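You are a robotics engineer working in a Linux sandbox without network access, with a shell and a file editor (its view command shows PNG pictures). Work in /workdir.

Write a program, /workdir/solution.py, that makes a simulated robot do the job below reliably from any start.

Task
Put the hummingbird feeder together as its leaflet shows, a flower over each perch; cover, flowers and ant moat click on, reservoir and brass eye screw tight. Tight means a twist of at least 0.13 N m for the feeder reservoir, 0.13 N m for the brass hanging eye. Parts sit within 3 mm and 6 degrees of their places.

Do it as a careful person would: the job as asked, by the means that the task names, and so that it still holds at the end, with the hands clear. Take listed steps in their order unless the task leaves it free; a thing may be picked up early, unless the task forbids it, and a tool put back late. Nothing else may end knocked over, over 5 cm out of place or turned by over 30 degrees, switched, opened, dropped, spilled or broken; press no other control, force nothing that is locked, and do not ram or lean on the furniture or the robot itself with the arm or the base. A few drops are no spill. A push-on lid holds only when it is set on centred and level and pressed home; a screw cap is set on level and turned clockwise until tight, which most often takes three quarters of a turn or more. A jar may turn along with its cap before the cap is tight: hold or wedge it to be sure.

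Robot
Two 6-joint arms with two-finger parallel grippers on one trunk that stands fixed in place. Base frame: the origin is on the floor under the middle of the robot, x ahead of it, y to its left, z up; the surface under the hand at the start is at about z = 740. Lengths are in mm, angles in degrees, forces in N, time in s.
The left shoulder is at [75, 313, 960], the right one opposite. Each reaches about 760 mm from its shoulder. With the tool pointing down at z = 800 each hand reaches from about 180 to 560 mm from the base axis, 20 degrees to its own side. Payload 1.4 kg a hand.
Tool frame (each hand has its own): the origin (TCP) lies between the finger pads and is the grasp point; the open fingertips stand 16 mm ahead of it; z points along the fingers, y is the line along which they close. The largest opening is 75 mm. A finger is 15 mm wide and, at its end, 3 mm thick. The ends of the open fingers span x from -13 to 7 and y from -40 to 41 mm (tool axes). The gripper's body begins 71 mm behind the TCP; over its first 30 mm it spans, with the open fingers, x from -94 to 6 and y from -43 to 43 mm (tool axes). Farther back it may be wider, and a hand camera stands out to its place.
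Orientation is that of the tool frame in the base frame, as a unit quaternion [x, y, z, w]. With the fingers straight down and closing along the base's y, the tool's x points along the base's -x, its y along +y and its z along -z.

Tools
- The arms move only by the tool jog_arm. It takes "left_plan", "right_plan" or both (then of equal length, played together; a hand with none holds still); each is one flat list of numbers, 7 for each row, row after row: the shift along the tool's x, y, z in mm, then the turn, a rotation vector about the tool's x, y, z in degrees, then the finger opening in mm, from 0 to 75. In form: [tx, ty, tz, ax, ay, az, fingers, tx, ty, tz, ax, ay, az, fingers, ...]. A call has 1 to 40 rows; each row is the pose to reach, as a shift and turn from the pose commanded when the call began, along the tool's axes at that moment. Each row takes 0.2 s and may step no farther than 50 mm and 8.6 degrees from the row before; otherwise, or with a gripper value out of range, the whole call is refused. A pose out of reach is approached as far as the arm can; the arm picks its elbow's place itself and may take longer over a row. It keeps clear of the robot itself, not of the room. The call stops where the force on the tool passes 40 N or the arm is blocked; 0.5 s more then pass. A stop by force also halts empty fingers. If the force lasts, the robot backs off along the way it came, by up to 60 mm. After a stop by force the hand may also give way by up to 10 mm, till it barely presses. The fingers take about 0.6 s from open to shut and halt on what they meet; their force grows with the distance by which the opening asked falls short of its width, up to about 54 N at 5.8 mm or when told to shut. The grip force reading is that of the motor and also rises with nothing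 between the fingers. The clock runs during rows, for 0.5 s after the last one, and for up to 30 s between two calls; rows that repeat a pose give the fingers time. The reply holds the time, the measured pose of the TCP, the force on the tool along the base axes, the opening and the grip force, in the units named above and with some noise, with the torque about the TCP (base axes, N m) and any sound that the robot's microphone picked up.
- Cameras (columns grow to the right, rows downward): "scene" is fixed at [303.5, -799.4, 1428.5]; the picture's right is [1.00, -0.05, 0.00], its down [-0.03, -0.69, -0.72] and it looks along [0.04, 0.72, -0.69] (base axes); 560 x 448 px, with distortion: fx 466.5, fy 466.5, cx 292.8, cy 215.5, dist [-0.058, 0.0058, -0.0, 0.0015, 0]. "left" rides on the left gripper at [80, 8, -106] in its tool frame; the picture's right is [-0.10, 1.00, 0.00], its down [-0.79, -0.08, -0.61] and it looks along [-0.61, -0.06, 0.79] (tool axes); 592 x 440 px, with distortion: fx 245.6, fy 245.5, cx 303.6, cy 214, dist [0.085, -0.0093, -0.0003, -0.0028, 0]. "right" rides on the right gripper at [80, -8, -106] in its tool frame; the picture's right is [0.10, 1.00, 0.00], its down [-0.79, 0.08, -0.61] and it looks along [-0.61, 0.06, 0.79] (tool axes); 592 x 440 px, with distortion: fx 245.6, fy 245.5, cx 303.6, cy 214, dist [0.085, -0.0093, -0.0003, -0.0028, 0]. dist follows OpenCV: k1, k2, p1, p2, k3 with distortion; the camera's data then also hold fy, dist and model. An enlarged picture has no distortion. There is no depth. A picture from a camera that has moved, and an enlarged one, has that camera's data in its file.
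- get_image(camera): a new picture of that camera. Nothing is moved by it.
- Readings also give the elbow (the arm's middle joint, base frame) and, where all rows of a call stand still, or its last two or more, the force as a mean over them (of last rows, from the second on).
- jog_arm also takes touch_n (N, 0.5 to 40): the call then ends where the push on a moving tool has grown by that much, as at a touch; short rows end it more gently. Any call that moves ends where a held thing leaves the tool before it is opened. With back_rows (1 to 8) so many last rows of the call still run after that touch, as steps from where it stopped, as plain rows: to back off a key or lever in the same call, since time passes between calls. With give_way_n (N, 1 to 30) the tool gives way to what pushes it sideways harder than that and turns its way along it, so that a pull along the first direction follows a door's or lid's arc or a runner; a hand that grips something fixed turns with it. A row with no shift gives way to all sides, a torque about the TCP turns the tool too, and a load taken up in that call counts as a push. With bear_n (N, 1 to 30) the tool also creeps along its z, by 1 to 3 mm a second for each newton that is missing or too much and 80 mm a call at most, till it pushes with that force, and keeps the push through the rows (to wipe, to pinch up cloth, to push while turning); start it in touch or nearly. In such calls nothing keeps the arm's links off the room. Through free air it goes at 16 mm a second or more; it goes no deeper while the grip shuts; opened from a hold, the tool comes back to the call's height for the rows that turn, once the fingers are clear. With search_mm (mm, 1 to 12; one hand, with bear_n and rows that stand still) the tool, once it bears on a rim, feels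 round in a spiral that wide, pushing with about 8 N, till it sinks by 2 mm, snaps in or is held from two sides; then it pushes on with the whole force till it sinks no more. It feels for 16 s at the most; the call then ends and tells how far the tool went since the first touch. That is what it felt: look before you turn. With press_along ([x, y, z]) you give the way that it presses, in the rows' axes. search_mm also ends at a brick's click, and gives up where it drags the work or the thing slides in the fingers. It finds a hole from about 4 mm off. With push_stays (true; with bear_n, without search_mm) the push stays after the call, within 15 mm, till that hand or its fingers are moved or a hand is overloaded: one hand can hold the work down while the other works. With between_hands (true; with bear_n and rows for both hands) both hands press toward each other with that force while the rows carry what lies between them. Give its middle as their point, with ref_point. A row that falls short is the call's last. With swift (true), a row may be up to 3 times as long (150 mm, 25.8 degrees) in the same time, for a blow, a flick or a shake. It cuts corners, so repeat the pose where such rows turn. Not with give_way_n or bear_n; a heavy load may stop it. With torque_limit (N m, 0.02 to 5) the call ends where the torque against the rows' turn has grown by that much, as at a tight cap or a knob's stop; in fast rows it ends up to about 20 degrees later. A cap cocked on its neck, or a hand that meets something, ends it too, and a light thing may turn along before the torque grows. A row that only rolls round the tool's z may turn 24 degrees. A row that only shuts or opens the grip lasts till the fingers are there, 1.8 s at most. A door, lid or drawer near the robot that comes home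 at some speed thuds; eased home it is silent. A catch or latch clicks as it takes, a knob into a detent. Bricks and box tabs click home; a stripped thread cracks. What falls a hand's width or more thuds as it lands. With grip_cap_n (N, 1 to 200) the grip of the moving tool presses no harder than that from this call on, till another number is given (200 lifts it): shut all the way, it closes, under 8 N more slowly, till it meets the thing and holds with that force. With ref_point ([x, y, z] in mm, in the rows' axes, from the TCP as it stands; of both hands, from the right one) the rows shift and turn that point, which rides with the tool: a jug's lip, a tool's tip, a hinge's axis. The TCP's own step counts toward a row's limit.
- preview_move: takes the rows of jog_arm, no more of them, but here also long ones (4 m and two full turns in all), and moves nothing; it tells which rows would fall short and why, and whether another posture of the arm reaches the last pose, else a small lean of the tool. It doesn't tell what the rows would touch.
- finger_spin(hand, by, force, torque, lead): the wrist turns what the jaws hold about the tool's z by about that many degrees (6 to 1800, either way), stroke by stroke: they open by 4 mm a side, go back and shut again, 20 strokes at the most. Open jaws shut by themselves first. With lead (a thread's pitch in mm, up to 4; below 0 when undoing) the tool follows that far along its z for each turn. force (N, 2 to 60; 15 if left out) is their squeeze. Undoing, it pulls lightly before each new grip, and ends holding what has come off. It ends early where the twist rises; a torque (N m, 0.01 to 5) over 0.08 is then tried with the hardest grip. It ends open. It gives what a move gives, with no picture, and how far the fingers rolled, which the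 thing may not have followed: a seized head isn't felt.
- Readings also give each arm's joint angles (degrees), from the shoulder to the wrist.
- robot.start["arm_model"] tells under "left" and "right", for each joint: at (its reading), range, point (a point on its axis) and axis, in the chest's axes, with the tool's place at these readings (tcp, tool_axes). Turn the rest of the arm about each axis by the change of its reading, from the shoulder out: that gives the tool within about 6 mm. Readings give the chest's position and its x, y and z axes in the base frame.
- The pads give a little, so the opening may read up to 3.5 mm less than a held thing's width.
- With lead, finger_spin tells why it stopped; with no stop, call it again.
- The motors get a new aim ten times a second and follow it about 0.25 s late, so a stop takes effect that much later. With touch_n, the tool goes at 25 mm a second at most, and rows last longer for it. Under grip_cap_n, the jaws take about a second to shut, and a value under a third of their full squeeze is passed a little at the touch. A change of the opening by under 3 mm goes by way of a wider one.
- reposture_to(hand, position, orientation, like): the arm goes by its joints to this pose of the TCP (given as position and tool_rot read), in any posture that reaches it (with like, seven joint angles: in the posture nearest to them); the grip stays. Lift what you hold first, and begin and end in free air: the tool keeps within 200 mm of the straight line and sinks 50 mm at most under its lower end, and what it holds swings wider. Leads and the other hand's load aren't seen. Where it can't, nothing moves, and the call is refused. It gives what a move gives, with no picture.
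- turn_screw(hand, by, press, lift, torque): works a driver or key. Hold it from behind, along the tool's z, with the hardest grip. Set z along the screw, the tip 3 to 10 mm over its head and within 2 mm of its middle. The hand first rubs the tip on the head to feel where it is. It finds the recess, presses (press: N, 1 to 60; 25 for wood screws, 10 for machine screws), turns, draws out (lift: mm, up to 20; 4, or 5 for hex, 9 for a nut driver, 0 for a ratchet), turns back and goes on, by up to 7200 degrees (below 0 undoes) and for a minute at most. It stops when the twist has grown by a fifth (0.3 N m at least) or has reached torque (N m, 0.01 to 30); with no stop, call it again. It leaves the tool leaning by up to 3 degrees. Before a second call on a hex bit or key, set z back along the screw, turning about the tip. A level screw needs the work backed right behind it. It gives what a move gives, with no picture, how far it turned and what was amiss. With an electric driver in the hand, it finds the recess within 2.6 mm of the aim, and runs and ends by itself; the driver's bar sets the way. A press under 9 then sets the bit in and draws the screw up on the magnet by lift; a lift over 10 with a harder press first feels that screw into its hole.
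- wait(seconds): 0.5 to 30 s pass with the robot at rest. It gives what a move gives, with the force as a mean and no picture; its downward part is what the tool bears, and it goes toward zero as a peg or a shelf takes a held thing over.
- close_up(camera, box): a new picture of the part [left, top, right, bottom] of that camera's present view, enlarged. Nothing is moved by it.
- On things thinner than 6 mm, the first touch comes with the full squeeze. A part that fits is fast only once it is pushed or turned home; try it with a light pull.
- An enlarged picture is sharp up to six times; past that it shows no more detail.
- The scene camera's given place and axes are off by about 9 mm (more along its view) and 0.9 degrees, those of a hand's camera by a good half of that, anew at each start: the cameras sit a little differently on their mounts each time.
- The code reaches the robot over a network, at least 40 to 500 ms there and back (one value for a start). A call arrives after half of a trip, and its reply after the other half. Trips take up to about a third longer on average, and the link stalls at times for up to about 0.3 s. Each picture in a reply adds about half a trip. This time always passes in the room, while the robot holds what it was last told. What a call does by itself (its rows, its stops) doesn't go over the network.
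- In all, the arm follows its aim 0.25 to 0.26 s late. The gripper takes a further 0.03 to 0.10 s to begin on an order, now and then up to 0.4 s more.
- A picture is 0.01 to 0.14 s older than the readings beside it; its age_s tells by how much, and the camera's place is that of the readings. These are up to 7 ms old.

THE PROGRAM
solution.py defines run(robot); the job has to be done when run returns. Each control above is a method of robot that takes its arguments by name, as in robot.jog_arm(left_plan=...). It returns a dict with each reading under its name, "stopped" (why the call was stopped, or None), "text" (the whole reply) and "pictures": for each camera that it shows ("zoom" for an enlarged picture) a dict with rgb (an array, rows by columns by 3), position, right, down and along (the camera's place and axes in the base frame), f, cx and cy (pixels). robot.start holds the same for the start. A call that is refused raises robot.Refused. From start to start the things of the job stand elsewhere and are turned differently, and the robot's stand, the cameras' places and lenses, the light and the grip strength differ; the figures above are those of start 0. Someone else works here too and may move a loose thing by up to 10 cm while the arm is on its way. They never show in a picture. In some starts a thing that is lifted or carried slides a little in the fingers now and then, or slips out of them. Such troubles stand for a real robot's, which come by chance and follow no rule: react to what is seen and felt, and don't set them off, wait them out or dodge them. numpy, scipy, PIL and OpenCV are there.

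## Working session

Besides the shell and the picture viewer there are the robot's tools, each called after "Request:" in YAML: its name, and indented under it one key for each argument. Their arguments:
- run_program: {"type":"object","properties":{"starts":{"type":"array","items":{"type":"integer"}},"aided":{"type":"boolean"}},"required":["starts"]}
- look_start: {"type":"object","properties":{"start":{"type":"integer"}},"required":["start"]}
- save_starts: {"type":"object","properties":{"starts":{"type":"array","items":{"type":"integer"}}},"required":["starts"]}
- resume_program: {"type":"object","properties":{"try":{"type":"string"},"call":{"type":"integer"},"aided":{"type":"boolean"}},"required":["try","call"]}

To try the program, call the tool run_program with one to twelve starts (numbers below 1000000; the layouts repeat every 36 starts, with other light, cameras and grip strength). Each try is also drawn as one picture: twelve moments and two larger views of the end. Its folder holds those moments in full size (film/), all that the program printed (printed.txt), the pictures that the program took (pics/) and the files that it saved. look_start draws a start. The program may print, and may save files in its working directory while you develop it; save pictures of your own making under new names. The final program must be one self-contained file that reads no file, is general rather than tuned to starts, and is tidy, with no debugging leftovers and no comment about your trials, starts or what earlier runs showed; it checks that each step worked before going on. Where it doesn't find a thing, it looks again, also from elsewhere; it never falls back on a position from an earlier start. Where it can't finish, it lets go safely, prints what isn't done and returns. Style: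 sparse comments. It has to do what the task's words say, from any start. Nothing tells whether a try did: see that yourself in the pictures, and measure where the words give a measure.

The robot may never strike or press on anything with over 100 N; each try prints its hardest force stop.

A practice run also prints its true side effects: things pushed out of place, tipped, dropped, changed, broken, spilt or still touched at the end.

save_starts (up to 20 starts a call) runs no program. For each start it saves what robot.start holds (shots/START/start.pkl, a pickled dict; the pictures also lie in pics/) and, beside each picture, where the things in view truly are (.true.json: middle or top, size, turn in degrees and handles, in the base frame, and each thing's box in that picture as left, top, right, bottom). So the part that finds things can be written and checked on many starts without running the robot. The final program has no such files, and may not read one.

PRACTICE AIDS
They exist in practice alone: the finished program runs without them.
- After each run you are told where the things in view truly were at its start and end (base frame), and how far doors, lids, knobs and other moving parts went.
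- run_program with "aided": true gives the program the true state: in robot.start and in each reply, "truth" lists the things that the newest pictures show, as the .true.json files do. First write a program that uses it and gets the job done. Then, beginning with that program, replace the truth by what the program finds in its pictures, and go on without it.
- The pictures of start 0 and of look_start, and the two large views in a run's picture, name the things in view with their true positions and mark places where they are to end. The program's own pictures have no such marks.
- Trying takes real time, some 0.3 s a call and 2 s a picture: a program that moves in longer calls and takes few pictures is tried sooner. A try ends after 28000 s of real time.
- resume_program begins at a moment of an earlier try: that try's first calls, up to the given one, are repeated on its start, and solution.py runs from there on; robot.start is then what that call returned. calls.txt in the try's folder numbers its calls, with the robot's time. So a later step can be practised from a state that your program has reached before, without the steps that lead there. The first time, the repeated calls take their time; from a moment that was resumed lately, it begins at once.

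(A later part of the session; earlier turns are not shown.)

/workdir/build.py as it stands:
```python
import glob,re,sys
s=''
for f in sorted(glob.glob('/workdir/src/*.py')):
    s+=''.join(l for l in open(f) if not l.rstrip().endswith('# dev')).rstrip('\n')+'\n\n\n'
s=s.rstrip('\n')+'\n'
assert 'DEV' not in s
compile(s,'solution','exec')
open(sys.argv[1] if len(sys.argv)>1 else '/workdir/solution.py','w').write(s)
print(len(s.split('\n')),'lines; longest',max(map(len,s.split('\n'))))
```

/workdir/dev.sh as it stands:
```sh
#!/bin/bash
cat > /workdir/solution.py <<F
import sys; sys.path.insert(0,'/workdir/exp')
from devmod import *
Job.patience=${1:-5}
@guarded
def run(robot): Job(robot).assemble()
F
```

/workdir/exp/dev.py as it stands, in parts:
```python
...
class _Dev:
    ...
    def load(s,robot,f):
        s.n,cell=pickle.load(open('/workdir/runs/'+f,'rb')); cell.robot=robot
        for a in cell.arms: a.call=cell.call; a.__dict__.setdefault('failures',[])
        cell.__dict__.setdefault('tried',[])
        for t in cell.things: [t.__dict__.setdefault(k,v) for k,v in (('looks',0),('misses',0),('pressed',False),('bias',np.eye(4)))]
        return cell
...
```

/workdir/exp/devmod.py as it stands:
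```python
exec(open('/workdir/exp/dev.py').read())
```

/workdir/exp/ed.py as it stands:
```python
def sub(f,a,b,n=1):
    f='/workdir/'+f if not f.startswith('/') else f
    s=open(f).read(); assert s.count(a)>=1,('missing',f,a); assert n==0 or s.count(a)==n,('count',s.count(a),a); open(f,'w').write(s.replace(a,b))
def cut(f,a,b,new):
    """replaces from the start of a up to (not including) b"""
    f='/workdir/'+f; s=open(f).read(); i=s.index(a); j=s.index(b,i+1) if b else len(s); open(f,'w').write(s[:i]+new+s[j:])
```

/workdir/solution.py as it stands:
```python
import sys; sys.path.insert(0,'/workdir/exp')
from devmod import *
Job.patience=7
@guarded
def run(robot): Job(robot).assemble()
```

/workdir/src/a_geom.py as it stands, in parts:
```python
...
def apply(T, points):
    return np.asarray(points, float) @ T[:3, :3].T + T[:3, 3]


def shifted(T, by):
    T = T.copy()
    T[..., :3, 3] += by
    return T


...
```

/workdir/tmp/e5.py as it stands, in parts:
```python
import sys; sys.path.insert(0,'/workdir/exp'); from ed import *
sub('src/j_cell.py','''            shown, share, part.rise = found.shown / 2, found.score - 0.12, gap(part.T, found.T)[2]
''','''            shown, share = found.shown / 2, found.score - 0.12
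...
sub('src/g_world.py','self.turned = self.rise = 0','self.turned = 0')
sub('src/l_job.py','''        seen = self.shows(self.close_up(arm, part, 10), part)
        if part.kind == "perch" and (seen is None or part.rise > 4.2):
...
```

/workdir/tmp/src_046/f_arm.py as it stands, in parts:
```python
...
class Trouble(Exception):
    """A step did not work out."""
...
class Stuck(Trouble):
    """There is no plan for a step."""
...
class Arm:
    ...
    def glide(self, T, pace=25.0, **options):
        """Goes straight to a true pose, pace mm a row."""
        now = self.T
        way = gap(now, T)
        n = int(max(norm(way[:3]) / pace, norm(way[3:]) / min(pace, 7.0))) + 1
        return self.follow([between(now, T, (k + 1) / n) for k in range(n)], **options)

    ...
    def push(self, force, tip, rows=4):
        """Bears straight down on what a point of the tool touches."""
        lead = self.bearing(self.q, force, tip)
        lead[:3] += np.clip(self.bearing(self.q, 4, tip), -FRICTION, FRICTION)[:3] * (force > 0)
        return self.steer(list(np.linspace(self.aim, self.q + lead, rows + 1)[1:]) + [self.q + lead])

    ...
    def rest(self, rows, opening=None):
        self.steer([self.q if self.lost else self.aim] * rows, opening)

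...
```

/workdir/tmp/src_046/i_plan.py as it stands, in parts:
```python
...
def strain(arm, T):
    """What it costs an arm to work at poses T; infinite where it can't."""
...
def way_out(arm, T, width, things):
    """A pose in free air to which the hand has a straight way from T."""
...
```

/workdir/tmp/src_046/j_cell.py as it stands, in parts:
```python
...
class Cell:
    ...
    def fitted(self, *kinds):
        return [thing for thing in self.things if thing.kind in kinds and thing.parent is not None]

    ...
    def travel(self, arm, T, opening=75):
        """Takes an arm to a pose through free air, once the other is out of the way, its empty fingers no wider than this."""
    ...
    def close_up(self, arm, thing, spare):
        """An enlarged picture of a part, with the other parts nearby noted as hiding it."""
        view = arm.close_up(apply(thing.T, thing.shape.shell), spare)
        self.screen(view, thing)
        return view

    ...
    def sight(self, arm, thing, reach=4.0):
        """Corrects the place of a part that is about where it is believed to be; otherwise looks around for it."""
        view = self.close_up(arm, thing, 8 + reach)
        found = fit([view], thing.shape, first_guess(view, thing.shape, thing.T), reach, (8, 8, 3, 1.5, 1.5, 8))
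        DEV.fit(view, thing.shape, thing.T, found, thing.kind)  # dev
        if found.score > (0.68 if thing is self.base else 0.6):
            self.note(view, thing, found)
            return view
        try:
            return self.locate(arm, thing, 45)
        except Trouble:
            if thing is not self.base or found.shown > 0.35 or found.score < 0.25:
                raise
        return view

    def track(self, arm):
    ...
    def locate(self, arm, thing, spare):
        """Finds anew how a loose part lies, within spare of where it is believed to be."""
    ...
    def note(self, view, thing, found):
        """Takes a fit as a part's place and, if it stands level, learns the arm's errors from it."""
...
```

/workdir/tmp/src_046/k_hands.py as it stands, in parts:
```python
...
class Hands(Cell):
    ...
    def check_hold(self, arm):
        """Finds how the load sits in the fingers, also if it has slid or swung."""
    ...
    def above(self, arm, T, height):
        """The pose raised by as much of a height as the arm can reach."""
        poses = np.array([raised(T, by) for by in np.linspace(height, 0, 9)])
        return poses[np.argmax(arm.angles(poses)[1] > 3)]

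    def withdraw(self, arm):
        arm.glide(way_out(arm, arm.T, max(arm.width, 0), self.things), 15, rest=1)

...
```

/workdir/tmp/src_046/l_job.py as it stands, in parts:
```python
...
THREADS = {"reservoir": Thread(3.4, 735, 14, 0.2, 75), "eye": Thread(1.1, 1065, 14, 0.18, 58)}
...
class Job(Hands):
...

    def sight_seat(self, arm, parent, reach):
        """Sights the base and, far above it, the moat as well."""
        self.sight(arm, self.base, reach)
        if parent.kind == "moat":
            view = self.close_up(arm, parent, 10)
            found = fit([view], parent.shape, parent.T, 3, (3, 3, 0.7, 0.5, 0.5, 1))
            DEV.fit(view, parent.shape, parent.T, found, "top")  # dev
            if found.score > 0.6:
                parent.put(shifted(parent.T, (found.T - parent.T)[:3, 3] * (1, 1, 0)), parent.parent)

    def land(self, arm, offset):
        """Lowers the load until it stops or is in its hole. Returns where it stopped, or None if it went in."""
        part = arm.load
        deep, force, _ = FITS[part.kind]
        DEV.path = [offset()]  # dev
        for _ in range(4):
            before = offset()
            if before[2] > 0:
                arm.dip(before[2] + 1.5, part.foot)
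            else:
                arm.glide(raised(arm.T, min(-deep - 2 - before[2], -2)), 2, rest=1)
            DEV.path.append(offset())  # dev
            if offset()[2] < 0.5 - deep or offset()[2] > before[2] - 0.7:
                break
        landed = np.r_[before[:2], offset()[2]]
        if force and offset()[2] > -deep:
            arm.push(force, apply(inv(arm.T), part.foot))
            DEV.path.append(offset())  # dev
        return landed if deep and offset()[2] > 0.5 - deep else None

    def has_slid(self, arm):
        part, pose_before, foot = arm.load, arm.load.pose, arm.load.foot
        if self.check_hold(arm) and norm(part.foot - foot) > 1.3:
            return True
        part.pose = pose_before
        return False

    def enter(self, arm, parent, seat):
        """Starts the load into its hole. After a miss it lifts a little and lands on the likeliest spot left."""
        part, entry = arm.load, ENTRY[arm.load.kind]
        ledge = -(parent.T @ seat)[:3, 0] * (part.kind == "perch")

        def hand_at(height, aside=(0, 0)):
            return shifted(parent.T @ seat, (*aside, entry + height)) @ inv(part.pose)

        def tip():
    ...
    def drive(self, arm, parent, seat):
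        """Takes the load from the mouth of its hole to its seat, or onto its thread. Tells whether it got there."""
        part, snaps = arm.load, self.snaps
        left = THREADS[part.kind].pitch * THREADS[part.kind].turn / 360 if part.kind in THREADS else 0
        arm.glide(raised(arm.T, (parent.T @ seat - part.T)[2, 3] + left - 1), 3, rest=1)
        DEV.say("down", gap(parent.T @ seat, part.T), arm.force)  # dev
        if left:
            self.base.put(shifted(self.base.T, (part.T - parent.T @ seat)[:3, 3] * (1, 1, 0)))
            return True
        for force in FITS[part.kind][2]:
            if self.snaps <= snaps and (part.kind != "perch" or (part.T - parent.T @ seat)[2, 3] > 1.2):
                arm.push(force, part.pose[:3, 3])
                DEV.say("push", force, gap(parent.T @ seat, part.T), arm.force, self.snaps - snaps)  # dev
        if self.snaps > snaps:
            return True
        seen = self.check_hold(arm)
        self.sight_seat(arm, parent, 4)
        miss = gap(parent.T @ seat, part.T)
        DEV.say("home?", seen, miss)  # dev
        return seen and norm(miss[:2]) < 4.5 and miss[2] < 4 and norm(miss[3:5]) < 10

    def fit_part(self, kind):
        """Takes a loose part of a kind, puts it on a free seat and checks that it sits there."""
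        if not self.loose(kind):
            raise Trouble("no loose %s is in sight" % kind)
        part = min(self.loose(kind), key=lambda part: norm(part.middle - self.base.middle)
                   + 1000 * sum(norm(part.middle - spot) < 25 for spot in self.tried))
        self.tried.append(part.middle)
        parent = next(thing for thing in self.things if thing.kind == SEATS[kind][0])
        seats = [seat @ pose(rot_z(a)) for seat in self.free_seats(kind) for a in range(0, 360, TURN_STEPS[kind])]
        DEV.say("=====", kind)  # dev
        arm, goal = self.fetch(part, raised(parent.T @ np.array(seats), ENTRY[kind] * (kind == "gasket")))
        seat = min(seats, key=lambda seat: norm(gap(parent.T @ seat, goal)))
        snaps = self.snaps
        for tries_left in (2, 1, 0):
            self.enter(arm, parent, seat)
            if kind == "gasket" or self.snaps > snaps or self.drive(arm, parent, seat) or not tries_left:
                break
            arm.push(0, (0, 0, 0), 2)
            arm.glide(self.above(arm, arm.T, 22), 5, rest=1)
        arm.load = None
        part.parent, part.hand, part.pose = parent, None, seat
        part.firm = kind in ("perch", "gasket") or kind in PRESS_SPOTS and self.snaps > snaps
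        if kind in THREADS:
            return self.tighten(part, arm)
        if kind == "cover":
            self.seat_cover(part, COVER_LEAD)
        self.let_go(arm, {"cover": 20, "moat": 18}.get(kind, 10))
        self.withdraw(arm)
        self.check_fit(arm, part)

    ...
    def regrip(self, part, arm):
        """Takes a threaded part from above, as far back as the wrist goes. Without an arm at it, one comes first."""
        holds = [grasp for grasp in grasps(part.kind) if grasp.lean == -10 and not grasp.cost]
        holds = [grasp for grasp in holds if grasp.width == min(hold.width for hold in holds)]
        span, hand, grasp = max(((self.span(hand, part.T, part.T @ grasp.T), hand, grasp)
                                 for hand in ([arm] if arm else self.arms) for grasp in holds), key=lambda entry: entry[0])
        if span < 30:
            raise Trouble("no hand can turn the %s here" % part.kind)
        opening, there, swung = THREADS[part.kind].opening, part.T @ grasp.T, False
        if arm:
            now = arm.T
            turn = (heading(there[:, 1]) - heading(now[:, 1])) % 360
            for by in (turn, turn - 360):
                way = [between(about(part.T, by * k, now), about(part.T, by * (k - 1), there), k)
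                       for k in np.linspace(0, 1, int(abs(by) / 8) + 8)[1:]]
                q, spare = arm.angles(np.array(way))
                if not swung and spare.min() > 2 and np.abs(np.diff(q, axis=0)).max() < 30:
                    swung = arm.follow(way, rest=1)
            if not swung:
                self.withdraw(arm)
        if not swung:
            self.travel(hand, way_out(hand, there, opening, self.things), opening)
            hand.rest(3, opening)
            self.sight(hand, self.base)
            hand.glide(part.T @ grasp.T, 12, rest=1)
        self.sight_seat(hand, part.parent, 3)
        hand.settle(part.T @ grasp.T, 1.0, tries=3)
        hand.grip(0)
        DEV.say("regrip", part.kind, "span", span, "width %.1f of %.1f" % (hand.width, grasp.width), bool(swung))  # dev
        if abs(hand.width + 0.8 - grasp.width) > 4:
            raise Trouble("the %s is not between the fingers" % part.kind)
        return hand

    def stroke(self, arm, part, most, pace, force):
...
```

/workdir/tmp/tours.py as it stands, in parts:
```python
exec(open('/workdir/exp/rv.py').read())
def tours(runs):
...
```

```bash
cd /workdir && cat runs/04[3-6]*/say.txt | grep "fit top" | awk '{print $7}' | sort -n | uniq -c | head -20; cat runs/04[56]*/say.txt | grep "regrip" | awk '{print $5,$7}' | sort | uniq -c | tr '\n' ';'; cat src/e_kin.py | head -30; sed -n 120,234p src/d_vision.py
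```

```text
      1 0.89
      2 0.93
      4 0.94
      9 0.95
     10 0.96
     13 0.97
     11 0.98
     10 0.99
      2 eye 100;      1 eye 130;      2 eye 150;      3 eye 170;     20 eye 180;     12 eye 190;      1 eye 210;      1 eye 70;      3 eye 90;      1 no can;      7 reservoir 210;     23 reservoir 220;      2 reservoir 230;      7 the is;# ---------------------------------------------------------------- kinematics

# The left arm; the right one is its mirror image. Per joint: the step to it, its axis and its sense.
SHOULDER = np.array([60.0, 300.0, 960.0])
LINKS = (((0, 0, 0), 2, -1), ((20, 0, 0), 1, 1), ((0, 0, 264), 1, 1),
         ((-60, 0, 245), 1, 1), ((0, 0, 74), 0, -1), ((0, 0, 0), 1, 1))
FLANGE = pose(rot_x(90), (44, -166.3, 0))
LIMITS = np.array([(-148, 173), (-88, 118), (2, 175), (-88, 88), (2, 178), (-118, 118)], float)
JOINTS = [0, 1, 3, 4, 5, 6]
MIRROR = {"left": np.ones(4), "right": np.array([1.0, -1.0, 1.0, 1.0])}


def spins(axis, angles):
    """Poses that turn about one coordinate axis."""
    a, i, j = np.radians(angles), (axis + 1) % 3, (axis + 2) % 3
    T = np.tile(np.eye(4), np.shape(a) + (1, 1))
    T[..., i, i] = T[..., j, j] = np.cos(a)
    T[..., j, i], T[..., i, j] = np.sin(a), -np.sin(a)
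    return T


def forward(hand, q):
    """The tool's pose, and the joints' axes and places, for joint angles q[..., 6]."""
    T, axes, places, m = pose(p=SHOULDER), [], [], MIRROR[hand]
    for j, (step, axis, sense) in enumerate(LINKS):
        turn = spins(axis, sense * q[..., j])
        turn[..., :3, 3] = step
        T = T @ turn
        axes.append(sense * T[..., :3, axis] * m[:3] * m[1])
        places.append(T[..., :3, 3] * m[:3])

class Outline:
    """The edges of a shape that a view should show, sampled as points on the shape."""

    def __init__(self, view, shape, T, spacing=5.0):
        self.view, self.colour = view, shape.colour
        C = inv(view.T) @ T
        P, across, (rim, grazing, line), (edge, along) = shape.edges(C, spacing / view.f)
        normal = unit(view.pixels(P + 0.01 * across) - view.pixels(P))
        step = across * norm(P, axis=1)[:, None] / view.f
        screen = shape.screen(C)
        keep = np.flatnonzero(P[:, 2] > 10)
        keep = keep[~covered(screen, P[keep], 0.7)]
        self.whole = max(len(keep), 1)
        keep = keep[view.inside(view.pixels(P[keep]), 3)]
        for other, spare in view.screens:
            for side in (-1, 1):
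                clear = P[keep] + side * (spare * across[keep] + 2 * step[keep])
                keep = keep[~covered(other, clear, -6.0)]
        self.points, self.normal = apply(inv(C), P[keep]), normal[keep]
        self.edge, self.along = edge[keep], along[keep]  # dev
        outer = rim[keep] & ~covered(screen, P[keep] + 2.5 * step[keep])
        # A wall seen at a glancing angle mirrors the table, so the colour may end at either of its edges.
        self.outer = outer | (grazing[keep] & ~rim[keep])
        self.stripe = line[keep] & (shape.colour == "clear")
        self.worth = np.where(outer & ~grazing[keep] | self.stripe, 1.0, 0.35)

    def search(self, T, reach, inner):
        """Finds the picture's edge near each point; returns its pixel and how clear it is."""
        view = self.view
        at = view.project(apply(T, self.points))
        step = max(0.7, reach / 14)
        offsets = np.arange(-int(reach / step) - 4, int(reach / step) + 5) * step
        line = at[:, None] + offsets[:, None] * self.normal[:, None]
        tangent = self.normal[:, None, ::-1] * (1.3, -1.3)
        rgb = (view.sample(line) + view.sample(line + tangent) + view.sample(line - tangent)) / 3
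        like, key, bright = likeness(rgb, self.colour), rgb @ np.float32(KEYS[self.colour][0]), rgb.mean(2) + 12
        level = (bright[:, :-6] + bright[:, 6:]) / 2
        drop = (key[:, 2:-4] - key[:, 4:-2]) / level
        score = np.clip(drop, 0, None) * np.clip(like[:, :-6] - like[:, 6:], 0, 1) * self.outer[:, None] * 6
        change = norm(rgb[:, 2:-4] - rgb[:, 4:-2], axis=2) / level
        if self.colour == "clear":
            red = (rgb[..., 0] - rgb[..., 1]) / bright
            ridge = red[:, 3:-3] - np.maximum(red[:, :-6], red[:, 6:])
            score = np.where(self.stripe[:, None], 9 * np.clip(ridge, 0, None), 2.5 * score + 5 * change)
            score = score / (1 + score)
        elif inner:
            plain = 2 * change * np.maximum(like[:, :-6], like[:, 6:] * ~self.outer[:, None])
            score = np.where((score.max(1) > 0.25)[:, None], score, np.minimum(plain, 0.25 + 0.1 * plain))
        offsets = offsets[3:-3]
        k = 1 + np.argmax((np.sqrt(score) * np.exp(-0.5 * (offsets / reach) ** 2))[:, 1:-1], 1)
        a, b, c = (score[np.arange(len(k)), k + d] for d in (-1, 0, 1))
        fine = np.clip(0.5 * (a - c) / np.minimum(a - 2 * b + c, -1e-6), -1, 1)
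        out = offsets[k] + fine * step + EDGE_BIAS * self.outer
        return at + out[:, None] * self.normal, np.clip((b - 0.06) / 0.4, 0, 1)

    def misfit(self, T, found):
        """Each point's distance from its edge in pixels, and its change with a nudge of T."""
        view, world = self.view, apply(T, self.points)
        P = apply(inv(view.T), world)
        at = view.pixels(P)
        slope = np.stack([np.sum((view.pixels(P + 0.01 * d) - at) * self.normal, 1) * 100
                          for d in view.T[:3, :3]], 1)
        return (np.sum((found - at) * self.normal, 1),
                np.c_[slope, np.radians(np.cross(world - T[:3, 3], slope))])


class Fit:
    """A shape's pose T, how well it is known (info), and the share of its edges that agree (score)."""

    def __init__(self, T, info=np.zeros((6, 6)), score=0.0, shown=0.0):
        self.T, self.info, self.score, self.shown = T, info, score, shown

    def blend(self, T, spread):
        """The pose that best agrees with the fit and with T, which is known to within spread."""
        prior = np.diag(1.0 / np.square(spread))
        return nudged(self.T, np.linalg.solve(self.info + prior, prior @ gap(self.T, T)))


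def fit(views, shapes, T, reach=4.0, slack=(8, 8, 8, 10, 10, 10), rounds=7):
    """Moves a shape until its edges lie on those of the views; slack is how far off T may be.

    A glossy rim makes a part look thinner or thicker, so the outline may also swell by some tenths of a mm.
    """
    prior, anchor, swell = np.diag(1.0 / np.square(np.r_[slack, 0.2])), T, 0.0
    for n in range(rounds):
        late = n >= rounds - 3
        matches = []
        for view, shape in zip(views, shapes if isinstance(shapes, list) else [shapes] * len(views)):
            per_mm = view.f / norm(T[:3, 3] - view.T[:3, 3])
            pixels = max(2.5, per_mm * max(0.55, reach * 0.55 ** max(n - 1, 0)))
            outline = Outline(view, shape, T, np.clip(shape.radius * per_mm / (40 if late else 16), 1.5, 12))
            if len(outline.points) > 5:
                matches.append((outline, per_mm, pixels / 3) + outline.search(T, pixels, late))
        if not matches:
            return Fit(T)
        for _ in range(3):
            info, pull = np.zeros((7, 7)), np.zeros(7)
            agree = seen = whole = 0
            for outline, per_mm, spread, found, clear in matches:
                error, slope = outline.misfit(T, found)
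                error, slope = error - swell * per_mm * outline.outer, np.c_[slope, per_mm * outline.outer]
                worth = outline.worth
                weight = np.sqrt(worth) * clear / (1 + (error / spread) ** 2) ** 2 / spread ** 2 * min(1, 40 / len(error))
                info += slope.T @ (slope * weight[:, None])
                pull += slope.T @ (error * weight)
                agree += worth @ ((np.abs(error) < max(1.6, 0.3 * per_mm)) & (clear > 0.25))
                seen += worth.sum()
                whole += worth.sum() * outline.whole / len(error)
            step = np.linalg.solve(info + prior, pull + prior @ np.r_[gap(T, anchor), -swell])
            T, swell = nudged(T, step[:6]), swell + step[6]
    info = info[:6, :6] - np.outer(info[6, :6], info[6, :6]) / (info[6, 6] + prior[6, 6])
    return Fit(T, info, agree / seen, seen / whole)
```

```bash
cd /workdir && cat > tmp/e1.py <<'E'
import sys; sys.path.insert(0,'/workdir/exp')
from ed import *
J='src/l_job.py'
cut(J,'    def sight_seat(','    def land(','''    def sight_seat(self, arm, parent, reach):
        """Sights the base and, far above it, the moat as well."""
        self.sight(arm, self.base, reach)
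        if parent.kind == "moat":
            view = self.close_up(arm, parent, 10)
            found = max((fit([view], parent.shape, parent.T, wide, (wide, wide, 0.7, 0.5, 0.5, 1)) for wide in (3, 8)),
                        key=lambda found: found.score)
            DEV.fit(view, parent.shape, parent.T, found, "top")  # dev
            if found.score > 0.6:
                parent.put(shifted(parent.T, (found.T - parent.T)[:3, 3] * (1, 1, 0)), parent.parent)
            elif found.shown > 0.4 and found.score < 0.4:
                raise Trouble("the moat is not where it was")

''')
cut(J,'    def has_slid(','    def enter(','''    def has_slid(self, arm):
        part, before, foot = arm.load, arm.load.pose, apply(inv(arm.T), arm.load.foot)
        if self.check_hold(arm) and norm(apply(inv(arm.T), part.foot) - foot) > 1.3:
            return True
        part.pose = before
        return False

''')
sub(J,'''                DEV.say("push", force, gap(parent.T @ seat, part.T), arm.force, self.snaps - snaps)  # dev
        if self.snaps > snaps:''','''                DEV.say("push", force, gap(parent.T @ seat, part.T), arm.force, self.snaps - snaps)  # dev
                arm.push(0, (0, 0, 0), 2)
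        if self.snaps > snaps:''')
sub(J,'''            arm.push(0, (0, 0, 0), 2)
            arm.glide(self.above(arm, arm.T, 22), 5, rest=1)
''','''            there = arm.T
            arm.glide(self.above(arm, there, 22), 5, rest=1)
            if self.snaps > snaps:
                arm.glide(there, 5, rest=1)
                break
''')
cut(J,'        span, hand, grasp = max(','            now = arm.T\n','''        spans = [(self.span(hand, part.T, part.T @ grasp.T), hand, grasp) for hand in self.arms for grasp in holds]
        spans = [entry for entry in spans if entry[0] >= 30]
        if not spans:
            raise Stuck("no hand can turn the %s here" % part.kind)
        span, hand, grasp = max(spans, key=lambda entry: entry[0] + 100 * (entry[1] is arm)
                                - 10 * min(strain(entry[1], (part.T @ entry[2].T)[None])[0], 30))
        opening, there, swung = THREADS[part.kind].opening, part.T @ grasp.T, False
        hand.failures.append(there)
        if hand is arm:
''')
sub(J,'''            if not swung:
                self.withdraw(arm)
        if not swung:
            self.travel(hand, way_out(hand, there, opening, self.things), opening)
            hand.rest(3, opening)
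            self.sight(hand, self.base)
''','''        if not swung:
            if arm:
                self.withdraw(arm)
            self.travel(hand, way_out(hand, there, opening, self.things), opening)
            hand.rest(3, opening)
            self.sight_seat(hand, part.parent, 4)
''')
sub(J,'''            raise Trouble("the %s is not between the fingers" % part.kind)
''','''            raise Trouble("the %s is not between the fingers" % part.kind)
        hand.failures.pop()
''')
C='src/j_cell.py'
sub(C,'''            self.note(view, thing, found)
            return view
        try:
            return self.locate(arm, thing, 45)
        except Trouble:
            if thing is not self.base or found.shown > 0.35 or found.score < 0.25:
                raise
        return view
''','''            self.note(view, thing, found)
        elif thing is not self.base or found.shown > 0.05 or not self.fitted("moat"):
            try:
                return self.locate(arm, thing, 45)
            except Trouble:
                if thing is not self.base or found.shown > 0.35 or found.score < 0.25:
                    raise
        return view
''')
E
python3 tmp/e1.py && python3 build.py tmp/sol_test.py && python3 -m pyflakes tmp/sol_test.py 2>/dev/null
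```

```text
2579 lines; longest 129
```

```bash
cd /workdir && for r in runs/046_* runs/045_*; do echo $r $(stat -c %y $r/solution.py $r/state_7*.pkl $r/say.txt $r/film.png | cut -c12-19 | tr '\n' ' ') $(tail -1 $r/say.txt); done | cut -c1-140
```

```text
runs/046_start36 02:30:11 02:53:54 02:32:39 03:39:25 00:00:00 [1680 2563s 325c] end
runs/046_start38 02:30:11 02:50:26 02:32:19 02:52:14 03:09:16 00:00:00 [1154 1322s 152c] end
runs/046_start43 02:30:11 02:52:50 02:32:23 02:54:10 02:54:29 03:08:23 00:00:00 [1023 1337s 160c] end
runs/046_start46 02:30:12 02:32:28 02:54:58 02:56:06 03:14:19 00:00:00 [1233 1591s 207c] end
runs/045_start0 01:04:36 01:37:13 01:07:49 01:37:18 00:00:00 [707 929s 301c] end
runs/045_start10 01:05:02 01:08:25 01:23:34 00:00:00 [422 532s 188c] end
runs/045_start11 01:05:06 01:08:36 01:36:33 00:00:00 [688 962s 265c] end
runs/045_start12 01:05:34 01:32:50 01:08:49 01:34:46 01:35:34 01:42:42 00:00:00 [932 1076s 238c] end
runs/045_start16 01:05:05 01:08:24 01:40:29 01:58:37 00:00:00 [1164 1421s 241c] end
runs/045_start17 01:05:33 01:08:55 01:34:10 01:36:15 02:05:53 00:00:00 [1346 1675s 343c] end
runs/045_start2 01:04:35 01:34:49 01:07:54 01:37:34 02:04:19 00:00:00 [1234 1581s 267c] end
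runs/045_start3 01:05:38 01:09:00 01:35:41 00:00:00 [592 940s 309c] end
runs/045_start4 01:05:04 01:08:44 01:16:46 00:00:00 [282 426s 63c] end
runs/045_start5 01:05:37 01:40:29 01:09:07 01:48:26 00:00:00 [847 1401s 299c] end
runs/045_start6 01:04:36 01:08:10 01:43:39 01:45:22 02:01:11 00:00:00 [977 1468s 353c] end
runs/045_start7 01:04:36 01:08:23 01:49:12 02:04:02 00:00:00 [1028 1685s 475c] end
```

```bash
cd /workdir && ./dev.sh 8
```

```text
(no output)
```

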